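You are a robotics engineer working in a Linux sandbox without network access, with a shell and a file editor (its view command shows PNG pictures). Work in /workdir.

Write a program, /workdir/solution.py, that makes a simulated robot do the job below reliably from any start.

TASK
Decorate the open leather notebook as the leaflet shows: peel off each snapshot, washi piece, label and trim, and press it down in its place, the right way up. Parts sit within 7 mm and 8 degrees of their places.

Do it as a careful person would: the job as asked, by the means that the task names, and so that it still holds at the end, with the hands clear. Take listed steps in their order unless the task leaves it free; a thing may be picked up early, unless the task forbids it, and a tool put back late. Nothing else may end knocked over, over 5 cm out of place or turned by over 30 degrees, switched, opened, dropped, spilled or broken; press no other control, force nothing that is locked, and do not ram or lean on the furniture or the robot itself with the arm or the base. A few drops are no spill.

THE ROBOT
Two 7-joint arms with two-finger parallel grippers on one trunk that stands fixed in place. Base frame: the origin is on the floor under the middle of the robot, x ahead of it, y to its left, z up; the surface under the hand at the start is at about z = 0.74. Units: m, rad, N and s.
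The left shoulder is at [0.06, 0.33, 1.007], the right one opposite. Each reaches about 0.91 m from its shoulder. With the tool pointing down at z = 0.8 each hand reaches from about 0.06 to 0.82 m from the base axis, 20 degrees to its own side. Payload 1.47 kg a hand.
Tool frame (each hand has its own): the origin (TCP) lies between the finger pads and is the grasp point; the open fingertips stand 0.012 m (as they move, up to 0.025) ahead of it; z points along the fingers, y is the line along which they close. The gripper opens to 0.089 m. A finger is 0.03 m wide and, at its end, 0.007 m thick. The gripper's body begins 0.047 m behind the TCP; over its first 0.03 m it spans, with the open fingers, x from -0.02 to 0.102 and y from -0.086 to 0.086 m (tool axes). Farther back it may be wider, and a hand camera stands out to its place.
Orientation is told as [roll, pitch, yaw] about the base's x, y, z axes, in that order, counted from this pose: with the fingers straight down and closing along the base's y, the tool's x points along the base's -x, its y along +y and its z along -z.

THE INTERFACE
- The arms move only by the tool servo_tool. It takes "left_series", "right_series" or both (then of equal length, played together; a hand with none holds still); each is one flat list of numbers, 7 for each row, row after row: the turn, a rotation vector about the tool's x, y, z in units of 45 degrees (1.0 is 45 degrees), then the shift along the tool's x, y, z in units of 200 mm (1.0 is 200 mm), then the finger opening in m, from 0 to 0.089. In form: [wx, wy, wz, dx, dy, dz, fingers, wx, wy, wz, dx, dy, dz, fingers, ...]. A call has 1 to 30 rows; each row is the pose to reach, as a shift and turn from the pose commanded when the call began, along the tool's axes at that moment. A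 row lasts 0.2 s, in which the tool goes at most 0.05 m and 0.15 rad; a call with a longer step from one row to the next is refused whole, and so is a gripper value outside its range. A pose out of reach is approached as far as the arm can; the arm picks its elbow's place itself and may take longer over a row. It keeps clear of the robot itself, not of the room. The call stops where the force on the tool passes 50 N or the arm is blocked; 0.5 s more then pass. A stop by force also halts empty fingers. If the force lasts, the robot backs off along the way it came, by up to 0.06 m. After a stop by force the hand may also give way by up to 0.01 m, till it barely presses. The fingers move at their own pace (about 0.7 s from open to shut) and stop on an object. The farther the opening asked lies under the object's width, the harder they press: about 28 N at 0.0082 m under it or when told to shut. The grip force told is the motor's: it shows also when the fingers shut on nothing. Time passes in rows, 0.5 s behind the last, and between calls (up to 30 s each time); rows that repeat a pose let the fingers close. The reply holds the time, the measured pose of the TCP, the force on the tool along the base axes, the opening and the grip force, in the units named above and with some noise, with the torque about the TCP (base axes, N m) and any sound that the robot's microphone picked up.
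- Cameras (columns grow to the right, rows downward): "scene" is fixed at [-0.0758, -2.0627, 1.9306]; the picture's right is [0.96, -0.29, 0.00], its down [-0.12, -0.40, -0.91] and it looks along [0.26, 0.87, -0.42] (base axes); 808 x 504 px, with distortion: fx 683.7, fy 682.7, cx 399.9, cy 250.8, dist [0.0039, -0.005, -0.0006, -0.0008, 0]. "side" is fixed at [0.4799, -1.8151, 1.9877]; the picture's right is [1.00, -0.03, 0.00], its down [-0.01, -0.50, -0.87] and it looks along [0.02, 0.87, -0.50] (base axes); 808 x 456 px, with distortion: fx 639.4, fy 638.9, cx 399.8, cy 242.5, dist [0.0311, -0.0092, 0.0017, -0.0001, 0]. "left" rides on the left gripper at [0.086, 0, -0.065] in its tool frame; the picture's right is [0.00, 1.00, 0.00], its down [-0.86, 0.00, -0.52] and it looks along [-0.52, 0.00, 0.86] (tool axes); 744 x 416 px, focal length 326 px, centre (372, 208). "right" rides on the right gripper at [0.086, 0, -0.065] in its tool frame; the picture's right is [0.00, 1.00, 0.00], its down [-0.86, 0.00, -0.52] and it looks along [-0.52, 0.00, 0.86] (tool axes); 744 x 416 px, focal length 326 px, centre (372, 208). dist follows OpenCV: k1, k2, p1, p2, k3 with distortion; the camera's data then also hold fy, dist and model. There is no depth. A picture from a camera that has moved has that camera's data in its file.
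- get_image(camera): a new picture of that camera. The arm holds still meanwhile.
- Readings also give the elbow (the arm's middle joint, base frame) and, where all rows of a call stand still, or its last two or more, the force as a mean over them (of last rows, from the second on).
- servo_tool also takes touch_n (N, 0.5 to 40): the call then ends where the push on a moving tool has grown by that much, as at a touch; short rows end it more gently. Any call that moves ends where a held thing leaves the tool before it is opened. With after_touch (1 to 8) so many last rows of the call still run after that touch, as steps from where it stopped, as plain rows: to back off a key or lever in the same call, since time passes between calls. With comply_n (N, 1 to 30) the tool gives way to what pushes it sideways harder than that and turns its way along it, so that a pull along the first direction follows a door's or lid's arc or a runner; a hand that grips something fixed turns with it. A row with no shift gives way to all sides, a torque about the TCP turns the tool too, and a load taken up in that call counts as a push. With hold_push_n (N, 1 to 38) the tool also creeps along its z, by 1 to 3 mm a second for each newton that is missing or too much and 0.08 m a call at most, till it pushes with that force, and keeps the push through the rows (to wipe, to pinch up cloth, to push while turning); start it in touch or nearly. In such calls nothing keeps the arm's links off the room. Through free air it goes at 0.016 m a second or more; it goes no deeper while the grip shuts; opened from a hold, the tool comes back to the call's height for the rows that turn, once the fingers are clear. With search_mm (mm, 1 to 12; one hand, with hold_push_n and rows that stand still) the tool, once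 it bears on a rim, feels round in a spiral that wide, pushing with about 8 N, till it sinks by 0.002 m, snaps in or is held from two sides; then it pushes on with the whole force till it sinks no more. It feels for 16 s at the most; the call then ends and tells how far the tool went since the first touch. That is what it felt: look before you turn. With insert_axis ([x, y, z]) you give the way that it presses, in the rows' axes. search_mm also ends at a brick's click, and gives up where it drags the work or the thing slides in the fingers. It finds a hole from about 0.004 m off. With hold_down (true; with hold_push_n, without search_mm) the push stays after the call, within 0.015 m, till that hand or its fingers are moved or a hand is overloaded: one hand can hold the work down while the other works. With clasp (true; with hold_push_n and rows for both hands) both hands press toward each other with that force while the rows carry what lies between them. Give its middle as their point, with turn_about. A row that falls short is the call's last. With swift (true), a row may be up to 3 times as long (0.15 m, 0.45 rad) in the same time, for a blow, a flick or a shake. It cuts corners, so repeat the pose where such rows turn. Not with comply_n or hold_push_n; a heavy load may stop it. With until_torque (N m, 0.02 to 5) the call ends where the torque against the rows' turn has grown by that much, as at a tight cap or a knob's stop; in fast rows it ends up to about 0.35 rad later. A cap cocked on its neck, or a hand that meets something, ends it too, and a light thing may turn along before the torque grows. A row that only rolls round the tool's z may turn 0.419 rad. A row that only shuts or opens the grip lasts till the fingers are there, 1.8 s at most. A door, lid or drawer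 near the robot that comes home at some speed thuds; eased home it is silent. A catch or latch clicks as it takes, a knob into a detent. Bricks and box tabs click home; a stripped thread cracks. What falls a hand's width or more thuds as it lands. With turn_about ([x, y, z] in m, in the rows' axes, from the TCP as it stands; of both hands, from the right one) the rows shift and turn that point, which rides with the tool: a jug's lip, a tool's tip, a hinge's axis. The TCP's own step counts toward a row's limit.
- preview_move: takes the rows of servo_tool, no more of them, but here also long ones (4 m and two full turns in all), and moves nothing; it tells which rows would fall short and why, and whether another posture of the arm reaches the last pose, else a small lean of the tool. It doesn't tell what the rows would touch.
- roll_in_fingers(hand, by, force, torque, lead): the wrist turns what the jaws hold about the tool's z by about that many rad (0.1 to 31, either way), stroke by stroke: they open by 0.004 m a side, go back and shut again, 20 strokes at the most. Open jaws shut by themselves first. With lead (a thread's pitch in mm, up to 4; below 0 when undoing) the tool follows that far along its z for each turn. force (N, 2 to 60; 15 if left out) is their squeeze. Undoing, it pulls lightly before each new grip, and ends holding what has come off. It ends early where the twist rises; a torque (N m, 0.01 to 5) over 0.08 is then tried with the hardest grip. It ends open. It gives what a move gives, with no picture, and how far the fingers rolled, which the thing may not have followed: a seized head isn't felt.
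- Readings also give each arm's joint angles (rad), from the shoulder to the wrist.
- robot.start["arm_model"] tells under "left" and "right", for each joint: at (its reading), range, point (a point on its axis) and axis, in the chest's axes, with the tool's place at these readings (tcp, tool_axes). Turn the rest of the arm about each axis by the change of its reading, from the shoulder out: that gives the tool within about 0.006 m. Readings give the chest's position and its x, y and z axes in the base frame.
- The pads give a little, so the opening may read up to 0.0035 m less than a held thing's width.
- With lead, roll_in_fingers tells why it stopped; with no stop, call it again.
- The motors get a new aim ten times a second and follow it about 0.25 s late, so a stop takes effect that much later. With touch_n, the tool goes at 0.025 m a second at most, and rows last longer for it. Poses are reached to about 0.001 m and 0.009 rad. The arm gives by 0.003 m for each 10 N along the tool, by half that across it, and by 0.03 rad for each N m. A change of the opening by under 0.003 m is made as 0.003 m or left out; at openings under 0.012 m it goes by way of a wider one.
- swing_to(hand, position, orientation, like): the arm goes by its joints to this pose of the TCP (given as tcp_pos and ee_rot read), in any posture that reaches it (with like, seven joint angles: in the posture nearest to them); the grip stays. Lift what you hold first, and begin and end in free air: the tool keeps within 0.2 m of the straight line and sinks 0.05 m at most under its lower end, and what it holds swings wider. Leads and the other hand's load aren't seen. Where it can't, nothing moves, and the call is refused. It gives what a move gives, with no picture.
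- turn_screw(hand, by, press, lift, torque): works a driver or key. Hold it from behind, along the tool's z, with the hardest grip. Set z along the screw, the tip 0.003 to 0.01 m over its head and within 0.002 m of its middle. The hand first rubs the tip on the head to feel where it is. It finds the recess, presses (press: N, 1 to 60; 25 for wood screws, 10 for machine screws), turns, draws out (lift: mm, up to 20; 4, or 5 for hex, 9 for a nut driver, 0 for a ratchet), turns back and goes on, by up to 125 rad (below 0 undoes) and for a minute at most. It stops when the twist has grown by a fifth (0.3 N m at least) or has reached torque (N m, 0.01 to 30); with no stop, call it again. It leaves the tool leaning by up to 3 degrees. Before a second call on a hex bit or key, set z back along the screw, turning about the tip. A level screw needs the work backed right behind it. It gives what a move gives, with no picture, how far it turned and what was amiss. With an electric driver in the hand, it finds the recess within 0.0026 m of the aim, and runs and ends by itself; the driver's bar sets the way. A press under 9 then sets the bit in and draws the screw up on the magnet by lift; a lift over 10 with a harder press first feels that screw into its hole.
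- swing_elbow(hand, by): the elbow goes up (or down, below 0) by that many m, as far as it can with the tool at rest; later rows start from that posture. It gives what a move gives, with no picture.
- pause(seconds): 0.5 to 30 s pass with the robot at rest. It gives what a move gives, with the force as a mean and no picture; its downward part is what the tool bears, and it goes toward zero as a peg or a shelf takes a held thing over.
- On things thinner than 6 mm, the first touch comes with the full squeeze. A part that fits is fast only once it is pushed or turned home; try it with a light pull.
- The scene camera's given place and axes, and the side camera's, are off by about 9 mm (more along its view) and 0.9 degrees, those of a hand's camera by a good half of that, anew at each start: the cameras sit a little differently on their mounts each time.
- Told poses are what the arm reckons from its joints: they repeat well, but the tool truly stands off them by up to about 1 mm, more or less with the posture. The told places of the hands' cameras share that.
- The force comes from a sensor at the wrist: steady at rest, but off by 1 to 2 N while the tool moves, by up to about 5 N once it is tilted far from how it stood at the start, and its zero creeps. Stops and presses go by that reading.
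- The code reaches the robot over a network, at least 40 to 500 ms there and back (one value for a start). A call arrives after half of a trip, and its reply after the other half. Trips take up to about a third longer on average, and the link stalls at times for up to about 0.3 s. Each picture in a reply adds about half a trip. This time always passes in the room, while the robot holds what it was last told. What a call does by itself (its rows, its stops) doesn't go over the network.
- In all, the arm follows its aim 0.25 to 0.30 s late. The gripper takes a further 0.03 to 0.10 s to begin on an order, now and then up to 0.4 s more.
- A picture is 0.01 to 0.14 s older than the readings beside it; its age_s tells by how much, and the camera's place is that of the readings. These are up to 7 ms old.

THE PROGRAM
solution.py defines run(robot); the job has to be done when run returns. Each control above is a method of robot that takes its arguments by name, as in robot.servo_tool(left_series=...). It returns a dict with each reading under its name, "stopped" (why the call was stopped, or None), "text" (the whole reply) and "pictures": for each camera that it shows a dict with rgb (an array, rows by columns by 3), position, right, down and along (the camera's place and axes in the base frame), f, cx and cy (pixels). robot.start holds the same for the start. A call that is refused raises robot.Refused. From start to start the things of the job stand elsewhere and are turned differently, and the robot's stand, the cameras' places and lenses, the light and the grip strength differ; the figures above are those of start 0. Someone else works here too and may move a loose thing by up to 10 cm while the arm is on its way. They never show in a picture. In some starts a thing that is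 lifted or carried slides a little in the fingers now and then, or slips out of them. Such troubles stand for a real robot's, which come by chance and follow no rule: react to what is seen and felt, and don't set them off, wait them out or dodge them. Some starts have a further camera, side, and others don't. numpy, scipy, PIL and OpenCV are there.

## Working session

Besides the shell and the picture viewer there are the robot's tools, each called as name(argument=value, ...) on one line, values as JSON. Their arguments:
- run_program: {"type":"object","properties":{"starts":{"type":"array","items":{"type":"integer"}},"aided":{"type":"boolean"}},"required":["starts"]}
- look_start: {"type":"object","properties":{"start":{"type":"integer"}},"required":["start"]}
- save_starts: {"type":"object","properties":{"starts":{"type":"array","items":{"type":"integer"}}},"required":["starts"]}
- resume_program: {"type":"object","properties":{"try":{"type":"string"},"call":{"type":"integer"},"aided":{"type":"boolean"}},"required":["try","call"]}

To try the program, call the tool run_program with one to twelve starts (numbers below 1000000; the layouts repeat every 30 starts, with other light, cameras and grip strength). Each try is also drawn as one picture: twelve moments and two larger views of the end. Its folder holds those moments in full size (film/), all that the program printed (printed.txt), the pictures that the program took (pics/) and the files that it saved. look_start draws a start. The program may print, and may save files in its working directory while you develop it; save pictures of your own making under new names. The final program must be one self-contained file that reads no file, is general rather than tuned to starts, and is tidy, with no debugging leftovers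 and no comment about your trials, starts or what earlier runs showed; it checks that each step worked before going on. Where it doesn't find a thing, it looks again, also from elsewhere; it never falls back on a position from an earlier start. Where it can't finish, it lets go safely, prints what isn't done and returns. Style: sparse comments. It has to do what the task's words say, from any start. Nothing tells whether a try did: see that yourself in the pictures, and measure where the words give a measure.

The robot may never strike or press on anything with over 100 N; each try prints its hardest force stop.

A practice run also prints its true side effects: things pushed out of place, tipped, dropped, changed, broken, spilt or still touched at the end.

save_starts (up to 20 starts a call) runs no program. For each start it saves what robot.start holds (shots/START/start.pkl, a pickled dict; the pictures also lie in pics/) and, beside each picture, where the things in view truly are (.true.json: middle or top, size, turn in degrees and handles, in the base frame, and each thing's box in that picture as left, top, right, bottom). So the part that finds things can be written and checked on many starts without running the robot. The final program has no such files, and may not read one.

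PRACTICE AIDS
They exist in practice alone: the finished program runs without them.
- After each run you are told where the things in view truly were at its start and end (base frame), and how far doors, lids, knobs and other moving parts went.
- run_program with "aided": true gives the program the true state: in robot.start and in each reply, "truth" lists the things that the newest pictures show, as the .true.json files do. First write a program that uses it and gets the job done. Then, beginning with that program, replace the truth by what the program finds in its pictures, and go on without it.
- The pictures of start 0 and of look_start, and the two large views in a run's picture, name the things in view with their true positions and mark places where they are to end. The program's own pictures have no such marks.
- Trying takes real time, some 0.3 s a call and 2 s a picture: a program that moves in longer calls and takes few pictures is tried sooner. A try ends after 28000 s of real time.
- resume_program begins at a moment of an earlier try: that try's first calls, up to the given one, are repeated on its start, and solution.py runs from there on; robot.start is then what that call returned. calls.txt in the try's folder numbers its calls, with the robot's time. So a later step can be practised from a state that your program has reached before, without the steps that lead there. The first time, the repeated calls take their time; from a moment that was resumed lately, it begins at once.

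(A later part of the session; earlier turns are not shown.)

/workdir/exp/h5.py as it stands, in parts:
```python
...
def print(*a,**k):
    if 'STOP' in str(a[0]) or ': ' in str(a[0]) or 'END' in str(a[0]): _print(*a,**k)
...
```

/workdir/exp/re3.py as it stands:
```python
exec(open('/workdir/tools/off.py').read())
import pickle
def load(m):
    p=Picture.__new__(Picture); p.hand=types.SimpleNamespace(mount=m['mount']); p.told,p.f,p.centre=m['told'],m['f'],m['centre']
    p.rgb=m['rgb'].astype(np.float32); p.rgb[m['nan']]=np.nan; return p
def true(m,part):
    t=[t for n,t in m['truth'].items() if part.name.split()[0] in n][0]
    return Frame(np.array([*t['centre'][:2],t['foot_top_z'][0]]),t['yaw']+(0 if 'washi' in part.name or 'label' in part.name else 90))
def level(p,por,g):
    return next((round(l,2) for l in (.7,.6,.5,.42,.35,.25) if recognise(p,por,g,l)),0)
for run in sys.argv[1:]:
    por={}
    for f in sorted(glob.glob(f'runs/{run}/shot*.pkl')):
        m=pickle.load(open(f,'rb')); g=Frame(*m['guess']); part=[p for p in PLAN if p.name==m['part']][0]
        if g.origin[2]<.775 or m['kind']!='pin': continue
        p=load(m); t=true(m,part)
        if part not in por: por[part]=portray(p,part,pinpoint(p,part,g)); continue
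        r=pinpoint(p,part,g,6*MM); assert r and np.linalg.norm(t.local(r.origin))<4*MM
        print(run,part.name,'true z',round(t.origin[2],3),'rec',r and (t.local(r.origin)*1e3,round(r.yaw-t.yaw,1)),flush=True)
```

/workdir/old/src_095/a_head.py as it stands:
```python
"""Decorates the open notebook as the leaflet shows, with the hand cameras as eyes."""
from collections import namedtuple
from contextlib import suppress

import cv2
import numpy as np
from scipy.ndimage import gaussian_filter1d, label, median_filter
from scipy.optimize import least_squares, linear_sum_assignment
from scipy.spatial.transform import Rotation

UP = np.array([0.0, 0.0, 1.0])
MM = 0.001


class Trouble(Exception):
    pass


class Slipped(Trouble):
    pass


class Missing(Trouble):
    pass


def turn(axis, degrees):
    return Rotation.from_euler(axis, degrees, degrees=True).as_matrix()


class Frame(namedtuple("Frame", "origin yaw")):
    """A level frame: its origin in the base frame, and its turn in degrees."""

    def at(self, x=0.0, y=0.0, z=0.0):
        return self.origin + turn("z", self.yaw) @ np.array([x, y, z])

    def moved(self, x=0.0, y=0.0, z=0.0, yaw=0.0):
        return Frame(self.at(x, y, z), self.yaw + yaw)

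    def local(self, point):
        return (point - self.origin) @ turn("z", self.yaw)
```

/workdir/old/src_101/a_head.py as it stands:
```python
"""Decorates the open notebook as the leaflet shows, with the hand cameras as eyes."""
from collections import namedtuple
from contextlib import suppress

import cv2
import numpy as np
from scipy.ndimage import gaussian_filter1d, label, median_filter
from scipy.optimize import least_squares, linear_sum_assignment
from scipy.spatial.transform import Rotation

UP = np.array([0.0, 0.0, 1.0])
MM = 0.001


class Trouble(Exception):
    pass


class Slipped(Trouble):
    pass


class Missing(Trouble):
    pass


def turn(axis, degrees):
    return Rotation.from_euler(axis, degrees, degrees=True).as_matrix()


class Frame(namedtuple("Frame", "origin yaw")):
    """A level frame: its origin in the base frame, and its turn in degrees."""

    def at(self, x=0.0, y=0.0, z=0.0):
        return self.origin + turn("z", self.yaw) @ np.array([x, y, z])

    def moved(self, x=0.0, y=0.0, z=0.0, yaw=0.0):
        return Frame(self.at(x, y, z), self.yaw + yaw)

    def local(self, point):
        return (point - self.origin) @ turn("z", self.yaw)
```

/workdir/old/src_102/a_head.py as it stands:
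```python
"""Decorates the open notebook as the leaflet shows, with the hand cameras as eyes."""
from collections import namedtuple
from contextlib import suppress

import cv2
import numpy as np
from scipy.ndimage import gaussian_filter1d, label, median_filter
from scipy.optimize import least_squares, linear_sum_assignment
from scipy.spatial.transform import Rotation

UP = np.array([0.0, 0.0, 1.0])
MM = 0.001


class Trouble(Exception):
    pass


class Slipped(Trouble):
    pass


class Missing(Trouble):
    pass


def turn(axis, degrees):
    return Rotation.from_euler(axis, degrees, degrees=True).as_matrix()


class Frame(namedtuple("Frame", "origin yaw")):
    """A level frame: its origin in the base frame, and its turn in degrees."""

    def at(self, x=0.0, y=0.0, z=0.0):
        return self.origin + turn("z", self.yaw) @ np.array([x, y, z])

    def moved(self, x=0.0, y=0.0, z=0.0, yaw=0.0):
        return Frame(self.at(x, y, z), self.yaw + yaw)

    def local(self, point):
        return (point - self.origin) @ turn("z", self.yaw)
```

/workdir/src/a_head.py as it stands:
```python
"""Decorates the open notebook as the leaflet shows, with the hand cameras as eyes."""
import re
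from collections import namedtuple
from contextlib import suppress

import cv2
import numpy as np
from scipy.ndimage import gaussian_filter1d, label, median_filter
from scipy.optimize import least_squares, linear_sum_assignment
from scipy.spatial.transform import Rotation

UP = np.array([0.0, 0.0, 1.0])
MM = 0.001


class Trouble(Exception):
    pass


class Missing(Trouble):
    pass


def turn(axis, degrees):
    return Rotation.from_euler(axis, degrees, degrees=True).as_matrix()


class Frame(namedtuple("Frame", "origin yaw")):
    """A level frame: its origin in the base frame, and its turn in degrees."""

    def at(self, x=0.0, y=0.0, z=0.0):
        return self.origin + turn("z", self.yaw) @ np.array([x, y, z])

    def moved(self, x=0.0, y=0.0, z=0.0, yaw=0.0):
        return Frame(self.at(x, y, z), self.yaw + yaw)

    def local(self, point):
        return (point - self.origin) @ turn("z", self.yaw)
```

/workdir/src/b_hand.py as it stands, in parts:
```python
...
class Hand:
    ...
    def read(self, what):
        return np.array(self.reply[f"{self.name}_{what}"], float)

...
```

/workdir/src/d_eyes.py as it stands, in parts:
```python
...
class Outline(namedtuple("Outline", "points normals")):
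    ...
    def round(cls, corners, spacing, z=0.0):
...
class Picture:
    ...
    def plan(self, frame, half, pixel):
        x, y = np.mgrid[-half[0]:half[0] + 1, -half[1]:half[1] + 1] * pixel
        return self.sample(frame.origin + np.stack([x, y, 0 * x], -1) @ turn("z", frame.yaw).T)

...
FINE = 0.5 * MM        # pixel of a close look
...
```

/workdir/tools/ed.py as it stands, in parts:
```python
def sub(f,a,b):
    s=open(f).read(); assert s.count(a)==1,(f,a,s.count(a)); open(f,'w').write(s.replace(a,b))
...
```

```bash
cd /workdir && wc -l src/*.py solution.py && grep -n "def portray" -A32 src/*.py | head -80
```

```text
    39 src/a_head.py
   251 src/b_hand.py
    34 src/c_parts.py
   305 src/d_eyes.py
    78 src/e_sheet.py
   452 src/f_job.py
  1159 solution.py
  2318 total
src/d_eyes.py:215:def portray(picture, part, frame):
src/d_eyes.py-216-    """How a sheet will look on a pale page. Its rim is left out, as the dark board may show there."""
src/d_eyes.py-217-    half = np.array([part.length, part.width]) / 2 / FINE
src/d_eyes.py-218-    white = np.nanpercentile(picture.plan(frame, (half + 16).astype(int), FINE).mean(-1), 95)
src/d_eyes.py-219-    inner = picture.plan(frame, (half - (6, 3)).astype(int), FINE)
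src/d_eyes.py-220-    sheet = np.pad(inner, ((5, 5), (2, 2), (0, 0)), "symmetric")
src/d_eyes.py-221-    return detail(np.pad(sheet, ((5, 5), (5, 5), (0, 0)), constant_values=0.85 * white))[0]
src/d_eyes.py-222-
src/d_eyes.py-223-
src/d_eyes.py-224-def recognise(picture, portrait, guess, least=PRINT_SEEN):
src/d_eyes.py-225-    """The frame at which a portrait shows in a picture from close by, or None. A small print says little of its turn."""
src/d_eyes.py-226-    steps, matches = round(18 * MM / FINE), {}
src/d_eyes.py-227-    for yaw in around(16, 1):
src/d_eyes.py-228-        plan, seen = detail(picture.plan(guess.moved(yaw=yaw), np.array(portrait.shape[:2]) // 2 + steps, FINE))
src/d_eyes.py-229-        both, found, sought = (cv2.matchTemplate(a, b, cv2.TM_CCORR) for a, b in
src/d_eyes.py-230-                               [(plan, portrait), (plan ** 2, np.ones_like(portrait)), (seen, portrait ** 2)])
src/d_eyes.py-231-        score = both / np.sqrt(found.clip(1e-3) * sought.clip(max(sought[steps, steps], 1e-3)))
src/d_eyes.py-232-        at = np.unravel_index(np.argmax(score), score.shape)
src/d_eyes.py-233-        matches[yaw] = Match(guess.moved(yaw=yaw).moved(*(np.array(at) - steps) * FINE), score[at])
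src/d_eyes.py-234-    match = matches[max(matches, key=lambda yaw: matches[yaw].score - 0.01 * abs(yaw))]
src/d_eyes.py-235-    if match.score > least:
src/d_eyes.py-236-        return match.frame
src/d_eyes.py-237-
src/d_eyes.py-238-
src/d_eyes.py-239-def find_rims(picture, book, reach):
src/d_eyes.py-240-    """Where the notebook's side faces the camera, it blurs the rim of the pages, but that of the red-brown cover shows."""
src/d_eyes.py-241-    eye = book.local(picture.told[0])
src/d_eyes.py-242-    page, cover = (((eye - rim.points) * rim.normals).sum(1) / eye[2] for rim in (PAGE_RIMS, COVER_RIM))
src/d_eyes.py-243-    clear = (page < 0) | (np.abs(PAGE_RIMS.points[:, 1]) < MM)
src/d_eyes.py-244-    return [picture.edges(PAGE_RIMS, clear, book, reach, lambda rgb: rgb.mean(-1)),
src/d_eyes.py-245-            picture.edges(COVER_RIM, cover > -0.3, book, reach, lambda rgb: ((rgb[..., 0] + 10) / (rgb[..., 1] + 10)) ** 2)]
src/d_eyes.py-246-
src/d_eyes.py-247-
```

```bash
cd /workdir && cat exp/re6.py; cat tools/mk.sh; cat tools/ed.py; diff old/solution_102.py solution.py
```

```text
exec(open('/workdir/exp/re3.py').read().split("def level")[0])
cv2.setNumThreads(1)
src=open('/workdir/src/d_eyes.py').read(); r=src[src.index('def recognise'):src.index('def find_rims')]
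exec(r.replace("    if match.score > least:\n        return match.frame","    return match").replace("around(16, 1)","around(8, 1)"))
o=open('/workdir/old/src_102/d_eyes.py').read(); exec(o[o.index('def portray'):o.index('def recognise')].replace('def portray','def portray0'))
res=[]
for run in sys.argv[2:]:
    first={}; done=set()
    for f in sorted(glob.glob(f'runs/{run}/shot*.pkl')):
        m=pickle.load(open(f,'rb')); g=Frame(*m['guess']); part=[p for p in PLAN if p.name==m['part']][0]
        if part.shape!='paper' or (part,m['kind']) in done: continue
        p=load(m)
        if g.origin[2]>.775:
            fr=pinpoint(p,part,g) if part not in first else None
            if fr: first[part]=p,fr
            continue
        if part not in first: continue
        done.add((part,m['kind'])); q,fr=first[part]; row=[]
        for d in [(0,0),(-2.5,.8)]:
            for fn in (portray0,portray):
                por=fn(q,part,fr.moved(d[0]*MM,d[1]*MM))
                if m['kind']=='flat': por[:len(por)//3+7]=0
                r=recognise(p,por,g); row.append([r.score,*(g.local(r.frame.origin)[:2]*1e3-d),r.frame.yaw-g.yaw])
        res.append((m['kind'],part.name,np.array(row)))
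pickle.dump(res,open(sys.argv[1],'wb'))
#!/bin/bash
cd /workdir; cat src/a_head.py src/b_hand.py src/c_parts.py src/d_eyes.py src/e_sheet.py src/f_job.py > solution.py
if [ "$1" = dbg ]; then cat exp/dbg.py >> solution.py; [ -n "$2" ] && echo "ONLY='$2'.split()" >> solution.py; fi
python3 -m py_compile solution.py && python3 -m pyflakes solution.py 2>/dev/null; wc -l solution.py
def sub(f,a,b):
    s=open(f).read(); assert s.count(a)==1,(f,a,s.count(a)); open(f,'w').write(s.replace(a,b))
def between(f,a,z,b):
    s=open(f).read(); assert s.count(a)==1,(f,a,s.count(a)); i=s.index(a); j=s.index(z,i+1); open(f,'w').write(s[:i]+b+s[j:])
A,B,C,D,S,J=[f'/workdir/src/{n}.py' for n in('a_head','b_hand','c_parts','d_eyes','e_sheet','f_job')]
1a2
> import re
19,22d19
< class Slipped(Trouble):
<     pass
< 
< 
184c181
<             raise Slipped("it is not between the fingers")
---
>             raise Trouble("it is not between the fingers")
202,205c199,208
<         while rows:
<             batch, rows = rows[:30], rows[30:]
<             self.servo(**self.series(batch))
<             self.pose = batch[-1]
---
>         for _ in range(12):
>             batch = rows[:30]
>             if self.servo(**self.series(batch)):
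>                 self.pose, rows = batch[-1], rows[30:]
>             else:
>                 row = re.search(r"row (\d+)", self.reply["stopped"])
>                 rows = pave(self.pose, rows[min(int(row[1]) if row else 30, len(batch)) - 1:], step, 6.5)
>             if not rows:
>                 return
>         raise Trouble(f"the {self.name} hand keeps being stopped")
218a222
>         """Returns whether all rows ran. A part told as lost may still be held; only the opening shows that."""
220c224,225
<         if self.reply["stopped"]:
---
>         stopped = self.reply["stopped"]
>         if stopped:
222,230c227,229
<             kind = Slipped if "left the tool" in self.reply["stopped"] else Trouble
<             raise kind(f"the {self.name} hand was stopped: {self.reply['stopped']}")
< 
<     def let_slip(self, *poses):
<         """Plays on if the part leaves the fingers early."""
<         try:
<             self.play(*poses)
<         except Slipped:
<             self.play(*poses[-2:])
---
>             if "left the tool" not in stopped:
>                 raise Trouble(f"the {self.name} hand was stopped: {stopped}")
>         return not stopped
541c540
<     """How a sheet will look on a pale page."""
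---
>     """How a sheet will look on a pale page. Its rim is left out, as the dark board may show there."""
544c543,544
<     sheet = picture.plan(frame, (half - 1).astype(int), FINE)
---
>     inner = picture.plan(frame, (half - (6, 3)).astype(int), FINE)
>     sheet = np.pad(inner, ((5, 5), (2, 2), (0, 0)), "symmetric")
1009c1009
<         hand.let_slip(*sheet.stand_up(dip))
---
>         hand.play(*sheet.stand_up(dip))
1012c1012
<             hand.let_slip(*sheet.pin(depth))
---
>             hand.play(*sheet.pin(depth))
1015c1015
<         hand.let_slip(*sheet.spread(0.5 * self.depth))
---
>         hand.play(*sheet.spread(0.5 * self.depth))
1059c1059
<         hand.let_slip(over(self.target(part), grasp, 1.2 * MM, shut))
---
>         hand.play(over(self.target(part), grasp, 1.2 * MM, shut))
1092c1092
<             hand.let_slip(*[hand.pose._replace(width=6 * MM)] * 2)
---
>             hand.play(*[hand.pose._replace(width=6 * MM)] * 2)
1115,1118c1115,1118
<             grasp, frame = self.fetch(part, guess)
<         else:
<             shelved = guess.origin[2] > self.book.origin[2] + 0.01
<             grasp = self.transfer(part, guess) if shelved else self.choose(part, lambda grasp: [pressing_route(part, grasp, guess)])
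---
>             return self.fix(part, *self.fetch(part, guess))
>         shelved = guess.origin[2] > self.book.origin[2] + 0.01
>         grasp = self.transfer(part, guess) if shelved else self.choose(part, lambda grasp: [pressing_route(part, grasp, guess)])
>         try:
1119a1120,1123
>         except Missing:
>             if part not in self.laid:
>                 raise
>             frame = self.target(part)
```

```bash
cd /workdir && python3 - <<'E'
exec(open('tools/ed.py').read())
sub(D,'''"""How a sheet will look on a pale page. Its rim is left out, as the dark board may show there."""''','''"""How a sheet will look on a pale page. Its front rim is left out, as the dark board may show there."""''')
sub(D,'''    inner = picture.plan(frame, (half - (6, 3)).astype(int), FINE)
    sheet = np.pad(inner, ((5, 5), (2, 2), (0, 0)), "symmetric")
''','''    sheet = np.pad(picture.plan(frame, (half - 1).astype(int), FINE)[5:], ((5, 0), (0, 0), (0, 0)), "symmetric")
''')
E
tools/mk.sh; grep -n "// 3" src/*.py; timeout 200 python3 exp/re6.py /tmp/r1.pkl 100_start3 081_start111 081_start80; python3 - <<'E'
import pickle,numpy as np,collections
r=pickle.load(open('/tmp/r1.pkl','rb')); d=collections.defaultdict(list)
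for k,n,a in r: d[k,n].append(a)
for k in sorted(d):
    a=np.array(d[k]); print(k,len(a),'min',a[:,:,0].min(0).round(2),'dev',np.abs(a[:,:,1:3]).max((0,2)).round(1))
E
```

```text
1158 solution.py
src/f_job.py:275:        flat[:len(flat) // 3 + 7] = 0
('flat', 'beige washi') 1 min [0.55 0.55 0.56 0.56] dev [1.5 1.5 1.5 1.5]
('flat', 'blue washi') 2 min [0.74 0.74 0.66 0.66] dev [3.  3.  2.8 2.8]
('flat', 'lake snapshot') 2 min [0.61 0.61 0.44 0.44] dev [2.  2.  1.2 1.2]
('flat', 'meadow snapshot') 3 min [0.55 0.55 0.5  0.5 ] dev [2.5 2.5 2.8 2.8]
('flat', 'pink label') 2 min [0.47 0.47 0.43 0.43] dev [3. 3. 3. 3.]
('flat', 'red washi') 2 min [0.59 0.59 0.48 0.48] dev [5.  5.  3.2 3.2]
('flat', 'snow snapshot') 3 min [0.5  0.5  0.42 0.42] dev [2.  2.  2.3 2.3]
('flat', 'sunset snapshot') 2 min [0.7  0.7  0.55 0.55] dev [2.5 2.5 1.  1. ]
('flat', 'teal washi') 3 min [0.5 0.5 0.4 0.4] dev [3.5 3.5 3.5 3.5]
('flat', 'yellow label') 3 min [0.67 0.67 0.6  0.6 ] dev [3. 3. 3. 3.]
('pin', 'beige washi') 1 min [0.86 0.85 0.76 0.8 ] dev [2.  2.  2.3 2.3]
('pin', 'blue washi') 2 min [0.88 0.88 0.71 0.71] dev [3.  3.  5.5 5.5]
('pin', 'lake snapshot') 2 min [0.83 0.82 0.67 0.63] dev [1.5 1.5 1.5 1.5]
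('pin', 'meadow snapshot') 3 min [0.83 0.83 0.54 0.57] dev [4.  4.  4.3 4.3]
('pin', 'pink label') 2 min [0.7  0.69 0.27 0.54] dev [2.  2.  1.5 1.5]
('pin', 'red washi') 2 min [0.81 0.81 0.69 0.7 ] dev [3.5 3.5 6.5 6.5]
('pin', 'snow snapshot') 3 min [0.85 0.85 0.47 0.83] dev [1.  1.  1.  1.5]
('pin', 'sunset snapshot') 2 min [0.75 0.73 0.44 0.44] dev [1. 1. 3. 3.]
('pin', 'teal washi') 3 min [0.76 0.74 0.63 0.63] dev [4. 4. 4. 4.]
('pin', 'yellow label') 3 min [0.78 0.76 0.51 0.63] dev [2.5 2.5 4.5 5. ]
```

run_program(starts=[167,157,160,163,171,174,175,176,178,162])

```text
start 167: the program ran to its end; ended at 977 s after 490 calls; force stops 0; side effects: none; picture: runs/104_start167/film.png
truly, at the start (base frame, m): small lake snapshot middle [0.498, 0.347, 0.819], turned -90.0 degrees; small meadow snapshot middle [0.486, 0.242, 0.819], turned -90.0 degrees; small sunset snapshot middle [0.486, -0.142, 0.819], turned -90.0 degrees; small snow snapshot middle [0.496, -0.247, 0.819], turned -90.0 degrees; long beige washi piece middle [0.348, 0.265, 0.787], turned 0.0 degrees; long teal washi piece middle [0.348, 0.215, 0.787], turned 0.0 degrees; long red washi piece middle [0.348, -0.115, 0.787], turned 0.0 degrees; long blue washi piece middle [0.348, -0.165, 0.787], turned 0.0 degrees; yellow caption label middle [0.485, 0.432, 0.819], turned 0.0 degrees; pink caption label middle [0.485, -0.332, 0.819], turned 0.0 degrees; stick-on wax seal middle [0.337, 0.34, 0.79], turned -90.0 degrees; stick-on gold star middle [0.338, 0.41, 0.79], turned -90.0 degrees; stick-on purple heart middle [0.337, -0.24, 0.79], turned -90.0 degrees; stick-on mint button middle [0.337, -0.31, 0.79], turned -90.0 degrees; open leather notebook middle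 [0.44, 0.05, 0.75], turned -90.0 degrees; sticker project board middle [0.405, 0.05, 0.779], turned -90.0 degrees
truly, at the end (base frame, m): small lake snapshot middle [0.501, 0.117, 0.753], turned -90.0 degrees; small meadow snapshot middle [0.398, 0.106, 0.753], turned -90.0 degrees; small sunset snapshot middle [0.507, -0.004, 0.753], turned -90.0 degrees; small snow snapshot middle [0.415, -0.02, 0.753], turned -90.0 degrees; long beige washi piece middle [0.443, 0.11, 0.753], turned -90.0 degrees; long teal washi piece middle [0.466, -0.003, 0.753], turned -90.0 degrees; long red washi piece middle [0.369, -0.008, 0.753], turned -90.0 degrees; long blue washi piece middle [0.498, 0.069, 0.753], turned 0.0 degrees; yellow caption label middle [0.355, 0.125, 0.753], turned -90.0 degrees; pink caption label middle [0.346, -0.021, 0.753], turned -90.0 degrees; stick-on wax seal middle [0.352, 0.077, 0.755], turned -90.0 degrees; stick-on gold star middle [0.395, 0.033, 0.755], turned -90.0 degrees; stick-on purple heart middle [0.433, 0.031, 0.756], turned -91.0 degrees; stick-on mint button middle [0.347, 0.027, 0.756], turned -91.0 degrees
All parts are pressed down in their places.

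start 157: the program ran to its end; ended at 859 s after 495 calls; force stops 0; side effects: none; picture: runs/104_start157/film.png
truly, at the start (base frame, m): small lake snapshot middle [0.498, 0.397, 0.819], turned -90.0 degrees; small meadow snapshot middle [0.486, 0.292, 0.819], turned -90.0 degrees; small sunset snapshot middle [0.486, -0.092, 0.819], turned -90.0 degrees; small snow snapshot middle [0.496, -0.197, 0.819], turned -90.0 degrees; long beige washi piece middle [0.348, 0.315, 0.787], turned 0.0 degrees; long teal washi piece middle [0.348, 0.265, 0.787], turned 0.0 degrees; long red washi piece middle [0.348, -0.065, 0.787], turned 0.0 degrees; long blue washi piece middle [0.348, -0.115, 0.787], turned 0.0 degrees; yellow caption label middle [0.485, 0.482, 0.819], turned 0.0 degrees; pink caption label middle [0.485, -0.282, 0.819], turned 0.0 degrees; stick-on wax seal middle [0.337, 0.39, 0.79], turned -90.0 degrees; stick-on gold star middle [0.338, 0.46, 0.79], turned -90.0 degrees; stick-on purple heart middle [0.337, -0.19, 0.79], turned -90.0 degrees; stick-on mint button middle [0.337, -0.26, 0.79], turned -90.0 degrees; sticker project board middle [0.405, 0.1, 0.779], turned -90.0 degrees; open leather notebook middle [0.44, 0.1, 0.75], turned -90.0 degrees
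truly, at the end (base frame, m): small lake snapshot middle [0.496, 0.173, 0.753], turned -89.0 degrees; small meadow snapshot middle [0.397, 0.162, 0.753], turned -89.0 degrees; small sunset snapshot middle [0.508, 0.052, 0.753], turned -89.0 degrees; small snow snapshot middle [0.418, 0.039, 0.753], turned -89.0 degrees; long beige washi piece middle [0.441, 0.166, 0.753], turned -89.0 degrees; long teal washi piece middle [0.468, 0.054, 0.753], turned -89.0 degrees; long red washi piece middle [0.37, 0.048, 0.753], turned -88.0 degrees; long blue washi piece middle [0.497, 0.125, 0.753], turned 2.0 degrees; yellow caption label middle [0.355, 0.18, 0.753], turned -88.0 degrees; pink caption label middle [0.348, 0.033, 0.753], turned -89.0 degrees; stick-on wax seal middle [0.352, 0.132, 0.756], turned -88.0 degrees; stick-on gold star middle [0.396, 0.088, 0.755], turned -89.0 degrees; stick-on purple heart middle [0.436, 0.089, 0.755], turned -90.0 degrees; stick-on mint button middle [0.352, 0.081, 0.756], turned -89.0 degrees
All parts are pressed down in their places.

start 160: the program ran to its end; ended at 1018 s after 487 calls; force stops 0; side effects: none; picture: runs/104_start160/film.png
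truly, at the start (base frame, m): small lake snapshot middle [0.548, 0.397, 0.819], turned -90.0 degrees; small meadow snapshot middle [0.536, 0.292, 0.819], turned -90.0 degrees; small sunset snapshot middle [0.536, -0.092, 0.819], turned -90.0 degrees; small snow snapshot middle [0.546, -0.197, 0.819], turned -90.0 degrees; long beige washi piece middle [0.398, 0.315, 0.787], turned 0.0 degrees; long teal washi piece middle [0.398, 0.265, 0.787], turned 0.0 degrees; long red washi piece middle [0.398, -0.065, 0.787], turned 0.0 degrees; long blue washi piece middle [0.398, -0.115, 0.787], turned 0.0 degrees; yellow caption label middle [0.535, 0.482, 0.819], turned 0.0 degrees; pink caption label middle [0.535, -0.282, 0.819], turned 0.0 degrees; stick-on wax seal middle [0.387, 0.39, 0.79], turned -90.0 degrees; stick-on gold star middle [0.388, 0.46, 0.79], turned -90.0 degrees; stick-on purple heart middle [0.387, -0.19, 0.79], turned -90.0 degrees; stick-on mint button middle [0.387, -0.26, 0.79], turned -90.0 degrees; sticker project board middle [0.455, 0.1, 0.779], turned -90.0 degrees; open leather notebook middle [0.49, 0.1, 0.75], turned -90.0 degrees
truly, at the end (base frame, m): small lake snapshot middle [0.553, 0.163, 0.753], turned -89.0 degrees; small meadow snapshot middle [0.455, 0.154, 0.753], turned -90.0 degrees; small sunset snapshot middle [0.565, 0.044, 0.753], turned -89.0 degrees; small snow snapshot middle [0.473, 0.031, 0.753], turned -89.0 degrees; long beige washi piece middle [0.497, 0.159, 0.753], turned -89.0 degrees; long teal washi piece middle [0.525, 0.049, 0.753], turned -89.0 degrees; long red washi piece middle [0.426, 0.04, 0.753], turned -89.0 degrees; long blue washi piece middle [0.555, 0.118, 0.753], turned 0.0 degrees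; yellow caption label middle [0.411, 0.173, 0.753], turned -89.0 degrees; pink caption label middle [0.404, 0.027, 0.753], turned -89.0 degrees; stick-on wax seal middle [0.408, 0.125, 0.756], turned -89.0 degrees; stick-on gold star middle [0.453, 0.079, 0.755], turned -89.0 degrees; stick-on purple heart middle [0.494, 0.079, 0.755], turned -88.0 degrees; stick-on mint button middle [0.407, 0.076, 0.756], turned -89.0 degrees
All parts are pressed down in their places.

start 163: the program ran to its end; ended at 1096 s after 581 calls; force stops 1, the hardest at 50 N; side effects: none; picture: runs/104_start163/film.png
truly, at the start (base frame, m): small lake snapshot middle [0.498, 0.397, 0.819], turned -90.0 degrees; small meadow snapshot middle [0.486, 0.292, 0.819], turned -90.0 degrees; small sunset snapshot middle [0.486, -0.092, 0.819], turned -90.0 degrees; small snow snapshot middle [0.496, -0.197, 0.819], turned -90.0 degrees; long beige washi piece middle [0.348, 0.315, 0.787], turned 0.0 degrees; long teal washi piece middle [0.348, 0.265, 0.787], turned 0.0 degrees; long red washi piece middle [0.348, -0.065, 0.787], turned 0.0 degrees; long blue washi piece middle [0.348, -0.115, 0.787], turned 0.0 degrees; yellow caption label middle [0.485, 0.482, 0.819], turned 0.0 degrees; pink caption label middle [0.485, -0.282, 0.819], turned 0.0 degrees; stick-on wax seal middle [0.337, 0.39, 0.79], turned -90.0 degrees; stick-on gold star middle [0.338, 0.46, 0.79], turned -90.0 degrees; stick-on purple heart middle [0.337, -0.19, 0.79], turned -90.0 degrees; stick-on mint button middle [0.337, -0.26, 0.79], turned -90.0 degrees; sticker project board middle [0.405, 0.1, 0.779], turned -90.0 degrees; open leather notebook middle [0.44, 0.1, 0.75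], turned -90.0 degrees
truly, at the end (base frame, m): small lake snapshot middle [0.525, 0.168, 0.753], turned -91.0 degrees; small meadow snapshot middle [0.411, 0.166, 0.753], turned -91.0 degrees; small sunset snapshot middle [0.516, 0.049, 0.753], turned -91.0 degrees; small snow snapshot middle [0.424, 0.04, 0.753], turned -91.0 degrees; long beige washi piece middle [0.454, 0.164, 0.753], turned -91.0 degrees; long teal washi piece middle [0.476, 0.053, 0.753], turned -91.0 degrees; long red washi piece middle [0.377, 0.049, 0.753], turned -91.0 degrees; long blue washi piece middle [0.508, 0.123, 0.753], turned 0.0 degrees; yellow caption label middle [0.366, 0.183, 0.753], turned -91.0 degrees; pink caption label middle [0.355, 0.037, 0.753], turned -91.0 degrees; stick-on wax seal middle [0.362, 0.135, 0.755], turned -91.0 degrees; stick-on gold star middle [0.404, 0.088, 0.755], turned -92.0 degrees; stick-on purple heart middle [0.444, 0.088, 0.755], turned -89.0 degrees; stick-on mint button middle [0.36, 0.084, 0.756], turned -91.0 degrees
lake snapshot: the left hand was stopped: stopped in row 7 (left hand): the force on the tool passed its limit at 50 N (the readings are from after the stop); the commanded pose is now the measured one
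lake snapshot: it sits off its place
lake snapshot: it sits off its place
lake snapshot: it sits off its place
Not done: lake snapshot

start 171: the program ran to its end; ended at 883 s after 499 calls; force stops 0; side effects: none; picture: runs/104_start171/film.png
truly, at the start (base frame, m): small lake snapshot middle [0.498, 0.247, 0.819], turned -90.0 degrees; small meadow snapshot middle [0.486, 0.142, 0.819], turned -90.0 degrees; small sunset snapshot middle [0.486, -0.242, 0.819], turned -90.0 degrees; small snow snapshot middle [0.496, -0.347, 0.819], turned -90.0 degrees; long beige washi piece middle [0.348, 0.165, 0.787], turned 0.0 degrees; long teal washi piece middle [0.348, 0.115, 0.787], turned 0.0 degrees; long red washi piece middle [0.348, -0.215, 0.787], turned 0.0 degrees; long blue washi piece middle [0.348, -0.265, 0.787], turned 0.0 degrees; yellow caption label middle [0.485, 0.332, 0.819], turned 0.0 degrees; pink caption label middle [0.485, -0.432, 0.819], turned 0.0 degrees; stick-on wax seal middle [0.337, 0.24, 0.79], turned -90.0 degrees; stick-on gold star middle [0.338, 0.31, 0.79], turned -90.0 degrees; stick-on purple heart middle [0.337, -0.34, 0.79], turned -90.0 degrees; stick-on mint button middle [0.337, -0.41, 0.79], turned -90.0 degrees; sticker project board middle [0.405, -0.05, 0.779], turned -90.0 degrees; open leather notebook middle [0.44, -0.05, 0.75], turned -90.0 degrees
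truly, at the end (base frame, m): small lake snapshot middle [0.497, 0.026, 0.753], turned -91.0 degrees; small meadow snapshot middle [0.397, 0.019, 0.753], turned -91.0 degrees; small sunset snapshot middle [0.506, -0.094, 0.753], turned -91.0 degrees; small snow snapshot middle [0.414, -0.104, 0.753], turned -90.0 degrees; long beige washi piece middle [0.441, 0.023, 0.753], turned -91.0 degrees; long teal washi piece middle [0.463, -0.092, 0.753], turned -91.0 degrees; long red washi piece middle [0.365, -0.094, 0.753], turned -89.0 degrees; long blue washi piece middle [0.495, -0.019, 0.753], turned 0.0 degrees; yellow caption label middle [0.353, 0.039, 0.753], turned -91.0 degrees; pink caption label middle [0.344, -0.107, 0.753], turned -91.0 degrees; stick-on wax seal middle [0.353, -0.01, 0.755], turned -90.0 degrees; stick-on gold star middle [0.392, -0.055, 0.756], turned -91.0 degrees; stick-on purple heart middle [0.433, -0.056, 0.755], turned -91.0 degrees; stick-on mint button middle [0.345, -0.059, 0.755], turned -91.0 degrees
All parts are pressed down in their places.

start 174: the program ran to its end; ended at 804 s after 485 calls; force stops 0; side effects: none; picture: runs/104_start174/film.png
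truly, at the start (base frame, m): small lake snapshot middle [0.548, 0.247, 0.819], turned -90.0 degrees; small meadow snapshot middle [0.536, 0.142, 0.819], turned -90.0 degrees; small sunset snapshot middle [0.536, -0.242, 0.819], turned -90.0 degrees; small snow snapshot middle [0.546, -0.347, 0.819], turned -90.0 degrees; long beige washi piece middle [0.398, 0.165, 0.787], turned 0.0 degrees; long teal washi piece middle [0.398, 0.115, 0.787], turned 0.0 degrees; long red washi piece middle [0.398, -0.215, 0.787], turned 0.0 degrees; long blue washi piece middle [0.398, -0.265, 0.787], turned 0.0 degrees; yellow caption label middle [0.535, 0.332, 0.819], turned 0.0 degrees; pink caption label middle [0.535, -0.432, 0.819], turned 0.0 degrees; stick-on wax seal middle [0.387, 0.24, 0.79], turned -90.0 degrees; stick-on gold star middle [0.388, 0.31, 0.79], turned -90.0 degrees; stick-on purple heart middle [0.387, -0.34, 0.79], turned -90.0 degrees; stick-on mint button middle [0.387, -0.41, 0.79], turned -90.0 degrees; sticker project board middle [0.455, -0.05, 0.779], turned -90.0 degrees; open leather notebook middle [0.49, -0.05, 0.75], turned -90.0 degrees
truly, at the end (base frame, m): small lake snapshot middle [0.538, 0.032, 0.753], turned -90.0 degrees; small meadow snapshot middle [0.438, 0.022, 0.753], turned -89.0 degrees; small sunset snapshot middle [0.548, -0.085, 0.753], turned -89.0 degrees; small snow snapshot middle [0.459, -0.096, 0.753], turned -90.0 degrees; long beige washi piece middle [0.484, 0.028, 0.753], turned -90.0 degrees; long teal washi piece middle [0.51, -0.085, 0.753], turned -90.0 degrees; long red washi piece middle [0.409, -0.091, 0.753], turned -90.0 degrees; long blue washi piece middle [0.54, -0.015, 0.753], turned 1.0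 degrees; yellow caption label middle [0.395, 0.043, 0.753], turned -89.0 degrees; pink caption label middle [0.388, -0.103, 0.753], turned -90.0 degrees; stick-on wax seal middle [0.393, -0.006, 0.755], turned -90.0 degrees; stick-on gold star middle [0.435, -0.05, 0.755], turned -90.0 degrees; stick-on purple heart middle [0.475, -0.049, 0.755], turned -89.0 degrees; stick-on mint button middle [0.39, -0.055, 0.756], turned -89.0 degrees
All parts are pressed down in their places.

start 175: the program ran to its end; ended at 1055 s after 493 calls; force stops 0; side effects: none; picture: runs/104_start175/film.png
truly, at the start (base frame, m): small lake snapshot middle [0.548, 0.447, 0.819], turned -90.0 degrees; small meadow snapshot middle [0.536, 0.342, 0.819], turned -90.0 degrees; small sunset snapshot middle [0.536, -0.042, 0.819], turned -90.0 degrees; small snow snapshot middle [0.546, -0.147, 0.819], turned -90.0 degrees; long beige washi piece middle [0.398, 0.365, 0.787], turned 0.0 degrees; long teal washi piece middle [0.398, 0.315, 0.787], turned 0.0 degrees; long red washi piece middle [0.398, -0.015, 0.787], turned 0.0 degrees; long blue washi piece middle [0.398, -0.065, 0.787], turned 0.0 degrees; yellow caption label middle [0.535, 0.532, 0.819], turned 0.0 degrees; pink caption label middle [0.535, -0.232, 0.819], turned 0.0 degrees; stick-on wax seal middle [0.387, 0.44, 0.79], turned -90.0 degrees; stick-on gold star middle [0.388, 0.51, 0.79], turned -90.0 degrees; stick-on purple heart middle [0.387, -0.14, 0.79], turned -90.0 degrees; stick-on mint button middle [0.387, -0.21, 0.79], turned -90.0 degrees; sticker project board middle [0.455, 0.15, 0.779], turned -90.0 degrees; open leather notebook middle [0.49, 0.15, 0.75], turned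 -90.0 degrees
truly, at the end (base frame, m): small lake snapshot middle [0.552, 0.211, 0.753], turned -90.0 degrees; small meadow snapshot middle [0.454, 0.204, 0.753], turned -90.0 degrees; small sunset snapshot middle [0.563, 0.096, 0.753], turned -89.0 degrees; small snow snapshot middle [0.471, 0.081, 0.753], turned -90.0 degrees; long beige washi piece middle [0.498, 0.208, 0.753], turned -90.0 degrees; long teal washi piece middle [0.523, 0.096, 0.753], turned -90.0 degrees; long red washi piece middle [0.424, 0.088, 0.753], turned -89.0 degrees; long blue washi piece middle [0.551, 0.168, 0.753], turned -1.0 degrees; yellow caption label middle [0.411, 0.223, 0.753], turned -90.0 degrees; pink caption label middle [0.405, 0.078, 0.753], turned -89.0 degrees; stick-on wax seal middle [0.408, 0.175, 0.755], turned -90.0 degrees; stick-on gold star middle [0.452, 0.129, 0.755], turned -90.0 degrees; stick-on purple heart middle [0.491, 0.129, 0.755], turned -91.0 degrees; stick-on mint button middle [0.406, 0.125, 0.756], turned -89.0 degrees
All parts are pressed down in their places.

start 176: the program ran to its end; ended at 872 s after 521 calls; force stops 0; side effects: none; picture: runs/104_start176/film.png
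truly, at the start (base frame, m): small lake snapshot middle [0.648, 0.347, 0.819], turned -90.0 degrees; small meadow snapshot middle [0.636, 0.242, 0.819], turned -90.0 degrees; small sunset snapshot middle [0.636, -0.142, 0.819], turned -90.0 degrees; small snow snapshot middle [0.646, -0.247, 0.819], turned -90.0 degrees; long beige washi piece middle [0.498, 0.265, 0.787], turned 0.0 degrees; long teal washi piece middle [0.498, 0.215, 0.787], turned 0.0 degrees; long red washi piece middle [0.498, -0.115, 0.787], turned 0.0 degrees; long blue washi piece middle [0.498, -0.165, 0.787], turned 0.0 degrees; yellow caption label middle [0.635, 0.432, 0.819], turned 0.0 degrees; pink caption label middle [0.635, -0.332, 0.819], turned 0.0 degrees; stick-on wax seal middle [0.487, 0.34, 0.79], turned -90.0 degrees; stick-on gold star middle [0.488, 0.41, 0.79], turned -90.0 degrees; stick-on purple heart middle [0.487, -0.24, 0.79], turned -90.0 degrees; stick-on mint button middle [0.487, -0.31, 0.79], turned -90.0 degrees; sticker project board middle [0.555, 0.05, 0.779], turned -90.0 degrees; open leather notebook middle [0.59, 0.05, 0.75], turned -90.0 degrees
truly, at the end (base frame, m): small lake snapshot middle [0.652, 0.119, 0.753], turned -90.0 degrees; small meadow snapshot middle [0.551, 0.111, 0.753], turned -90.0 degrees; small sunset snapshot middle [0.66, 0.003, 0.753], turned -90.0 degrees; small snow snapshot middle [0.569, -0.01, 0.753], turned -90.0 degrees; long beige washi piece middle [0.599, 0.115, 0.753], turned -95.0 degrees; long teal washi piece middle [0.619, 0.005, 0.753], turned -90.0 degrees; long red washi piece middle [0.522, -0.002, 0.753], turned -89.0 degrees; long blue washi piece middle [0.651, 0.075, 0.753], turned 0.0 degrees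; yellow caption label middle [0.506, 0.132, 0.753], turned -90.0 degrees; pink caption label middle [0.499, -0.015, 0.753], turned -91.0 degrees; stick-on wax seal middle [0.505, 0.084, 0.756], turned -90.0 degrees; stick-on gold star middle [0.552, 0.039, 0.755], turned -90.0 degrees; stick-on purple heart middle [0.588, 0.04, 0.755], turned -88.0 degrees; stick-on mint button middle [0.502, 0.035, 0.755], turned -90.0 degrees
All parts are pressed down in their places.

start 178: the program ran to its end; ended at 908 s after 537 calls; force stops 0; side effects: none; picture: runs/104_start178/film.png
truly, at the start (base frame, m): small lake snapshot middle [0.498, 0.397, 0.819], turned -90.0 degrees; small meadow snapshot middle [0.486, 0.292, 0.819], turned -90.0 degrees; small sunset snapshot middle [0.486, -0.092, 0.819], turned -90.0 degrees; small snow snapshot middle [0.496, -0.197, 0.819], turned -90.0 degrees; long beige washi piece middle [0.348, 0.315, 0.787], turned 0.0 degrees; long teal washi piece middle [0.348, 0.265, 0.787], turned 0.0 degrees; long red washi piece middle [0.348, -0.065, 0.787], turned 0.0 degrees; long blue washi piece middle [0.348, -0.115, 0.787], turned 0.0 degrees; yellow caption label middle [0.485, 0.482, 0.819], turned 0.0 degrees; pink caption label middle [0.485, -0.282, 0.819], turned 0.0 degrees; stick-on wax seal middle [0.337, 0.39, 0.79], turned -90.0 degrees; stick-on gold star middle [0.338, 0.46, 0.79], turned -90.0 degrees; stick-on purple heart middle [0.337, -0.19, 0.79], turned -90.0 degrees; stick-on mint button middle [0.337, -0.26, 0.79], turned -90.0 degrees; sticker project board middle [0.405, 0.1, 0.779], turned -90.0 degrees; open leather notebook middle [0.44, 0.1, 0.75], turned -90.0 degrees
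truly, at the end (base frame, m): small lake snapshot middle [0.502, 0.169, 0.753], turned -91.0 degrees; small meadow snapshot middle [0.402, 0.16, 0.753], turned -90.0 degrees; small sunset snapshot middle [0.51, 0.047, 0.753], turned -91.0 degrees; small snow snapshot middle [0.419, 0.036, 0.753], turned -90.0 degrees; long beige washi piece middle [0.449, 0.165, 0.753], turned -90.0 degrees; long teal washi piece middle [0.471, 0.051, 0.753], turned -90.0 degrees; long red washi piece middle [0.373, 0.046, 0.753], turned -90.0 degrees; long blue washi piece middle [0.504, 0.122, 0.753], turned 0.0 degrees; yellow caption label middle [0.36, 0.181, 0.753], turned -91.0 degrees; pink caption label middle [0.351, 0.034, 0.753], turned -90.0 degrees; stick-on wax seal middle [0.358, 0.132, 0.756], turned -91.0 degrees; stick-on gold star middle [0.403, 0.088, 0.756], turned -91.0 degrees; stick-on purple heart middle [0.44, 0.086, 0.755], turned -90.0 degrees; stick-on mint button middle [0.354, 0.082, 0.755], turned -91.0 degrees
purple heart: it does not show where it should
All parts are pressed down in their places.

start 162: the program ran to its end; ended at 894 s after 516 calls; force stops 0; side effects: none; picture: runs/104_start162/film.png
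truly, at the start (base frame, m): small lake snapshot middle [0.598, 0.397, 0.819], turned -90.0 degrees; small meadow snapshot middle [0.586, 0.292, 0.819], turned -90.0 degrees; small sunset snapshot middle [0.586, -0.092, 0.819], turned -90.0 degrees; small snow snapshot middle [0.596, -0.197, 0.819], turned -90.0 degrees; long beige washi piece middle [0.448, 0.315, 0.787], turned 0.0 degrees; long teal washi piece middle [0.448, 0.265, 0.787], turned 0.0 degrees; long red washi piece middle [0.448, -0.065, 0.787], turned 0.0 degrees; long blue washi piece middle [0.448, -0.115, 0.787], turned 0.0 degrees; yellow caption label middle [0.585, 0.482, 0.819], turned 0.0 degrees; pink caption label middle [0.585, -0.282, 0.819], turned 0.0 degrees; stick-on wax seal middle [0.437, 0.39, 0.79], turned -90.0 degrees; stick-on gold star middle [0.438, 0.46, 0.79], turned -90.0 degrees; stick-on purple heart middle [0.437, -0.19, 0.79], turned -90.0 degrees; stick-on mint button middle [0.437, -0.26, 0.79], turned -90.0 degrees; sticker project board middle [0.505, 0.1, 0.779], turned -90.0 degrees; open leather notebook middle [0.54, 0.1, 0.75], turned -90.0 degrees
truly, at the end (base frame, m): small lake snapshot middle [0.605, 0.162, 0.753], turned -91.0 degrees; small meadow snapshot middle [0.505, 0.154, 0.753], turned -91.0 degrees; small sunset snapshot middle [0.613, 0.045, 0.753], turned -91.0 degrees; small snow snapshot middle [0.523, 0.032, 0.753], turned -90.0 degrees; long beige washi piece middle [0.549, 0.156, 0.753], turned -91.0 degrees; long teal washi piece middle [0.572, 0.048, 0.753], turned -91.0 degrees; long red washi piece middle [0.474, 0.043, 0.754], turned -91.0 degrees; long blue washi piece middle [0.605, 0.117, 0.753], turned -1.0 degrees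; yellow caption label middle [0.463, 0.175, 0.753], turned -91.0 degrees; pink caption label middle [0.452, 0.029, 0.753], turned -91.0 degrees; stick-on wax seal middle [0.46, 0.127, 0.755], turned -91.0 degrees; stick-on gold star middle [0.501, 0.08, 0.755], turned -91.0 degrees; stick-on purple heart middle [0.542, 0.082, 0.755], turned -92.0 degrees; stick-on mint button middle [0.455, 0.08, 0.755], turned -91.0 degrees
All parts are pressed down in their places.
```

```bash
cd /workdir && cp solution.py old/solution_104.py && rm -rf old/src_104 && cp -r src old/src_104 && cat tools/end.py && ls runs/104_start163 && cat runs/104_start163/printed.txt
```

```text
# usage: lines on stdin: "start: x y yaw x y yaw ..." (mm, deg) in the order of the run's report
import sys,numpy as np
exec(open('/workdir/src/a_head.py').read()); exec(open('/workdir/src/c_parts.py').read())
order='lake meadow sunset snow beige teal red blue yellow pink wax gold purple mint'.split()
P=[[p for p in PLAN if p.name.split()[0]==k][0] for k in order]
for line in sys.stdin:
    if ':' not in line: continue
    n,v=line.split(':'); v=np.array(v.split(),float).reshape(14,3)
    yaw=np.array([t+(0 if 'washi' in p.name or 'label' in p.name else 90)-p.turn for p,t in zip(P,v[:,2])])
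    w=np.array([1]*10+[4]*4)[:,None]
    loc=np.array([[p.x,p.y] for p in P])*1e3
    by=np.median(yaw); best=None
    for by in np.arange(by-.7,by+.71,.1):
        d=v[:,:2]-loc@turn('z',by)[:2,:2].T; o=(d*w).sum(0)/w.sum(); c=(w*(d-o)**2).sum()
        if best is None or c<best[0]: best=c,by,o,np.linalg.norm(d-o,axis=1)
    _,by,o,e=best; k=np.argsort(-e)[:3]; a=np.abs(yaw-by)
    print(n,'book',o.round(1),round(by,1),'| worst mm',[(order[i],round(float(e[i]),1)) for i in k],'| worst deg',order[a.argmax()],round(a.max(),1))
calls.txt
film
film.png
pics
printed.txt
solution.py
lake snapshot: the left hand was stopped: stopped in row 7 (left hand): the force on the tool passed its limit at 50 N (the readings are from after the stop); the commanded pose is now the measured one
lake snapshot: it sits off its place
lake snapshot: it sits off its place
lake snapshot: it sits off its place
Not done: lake snapshot
```

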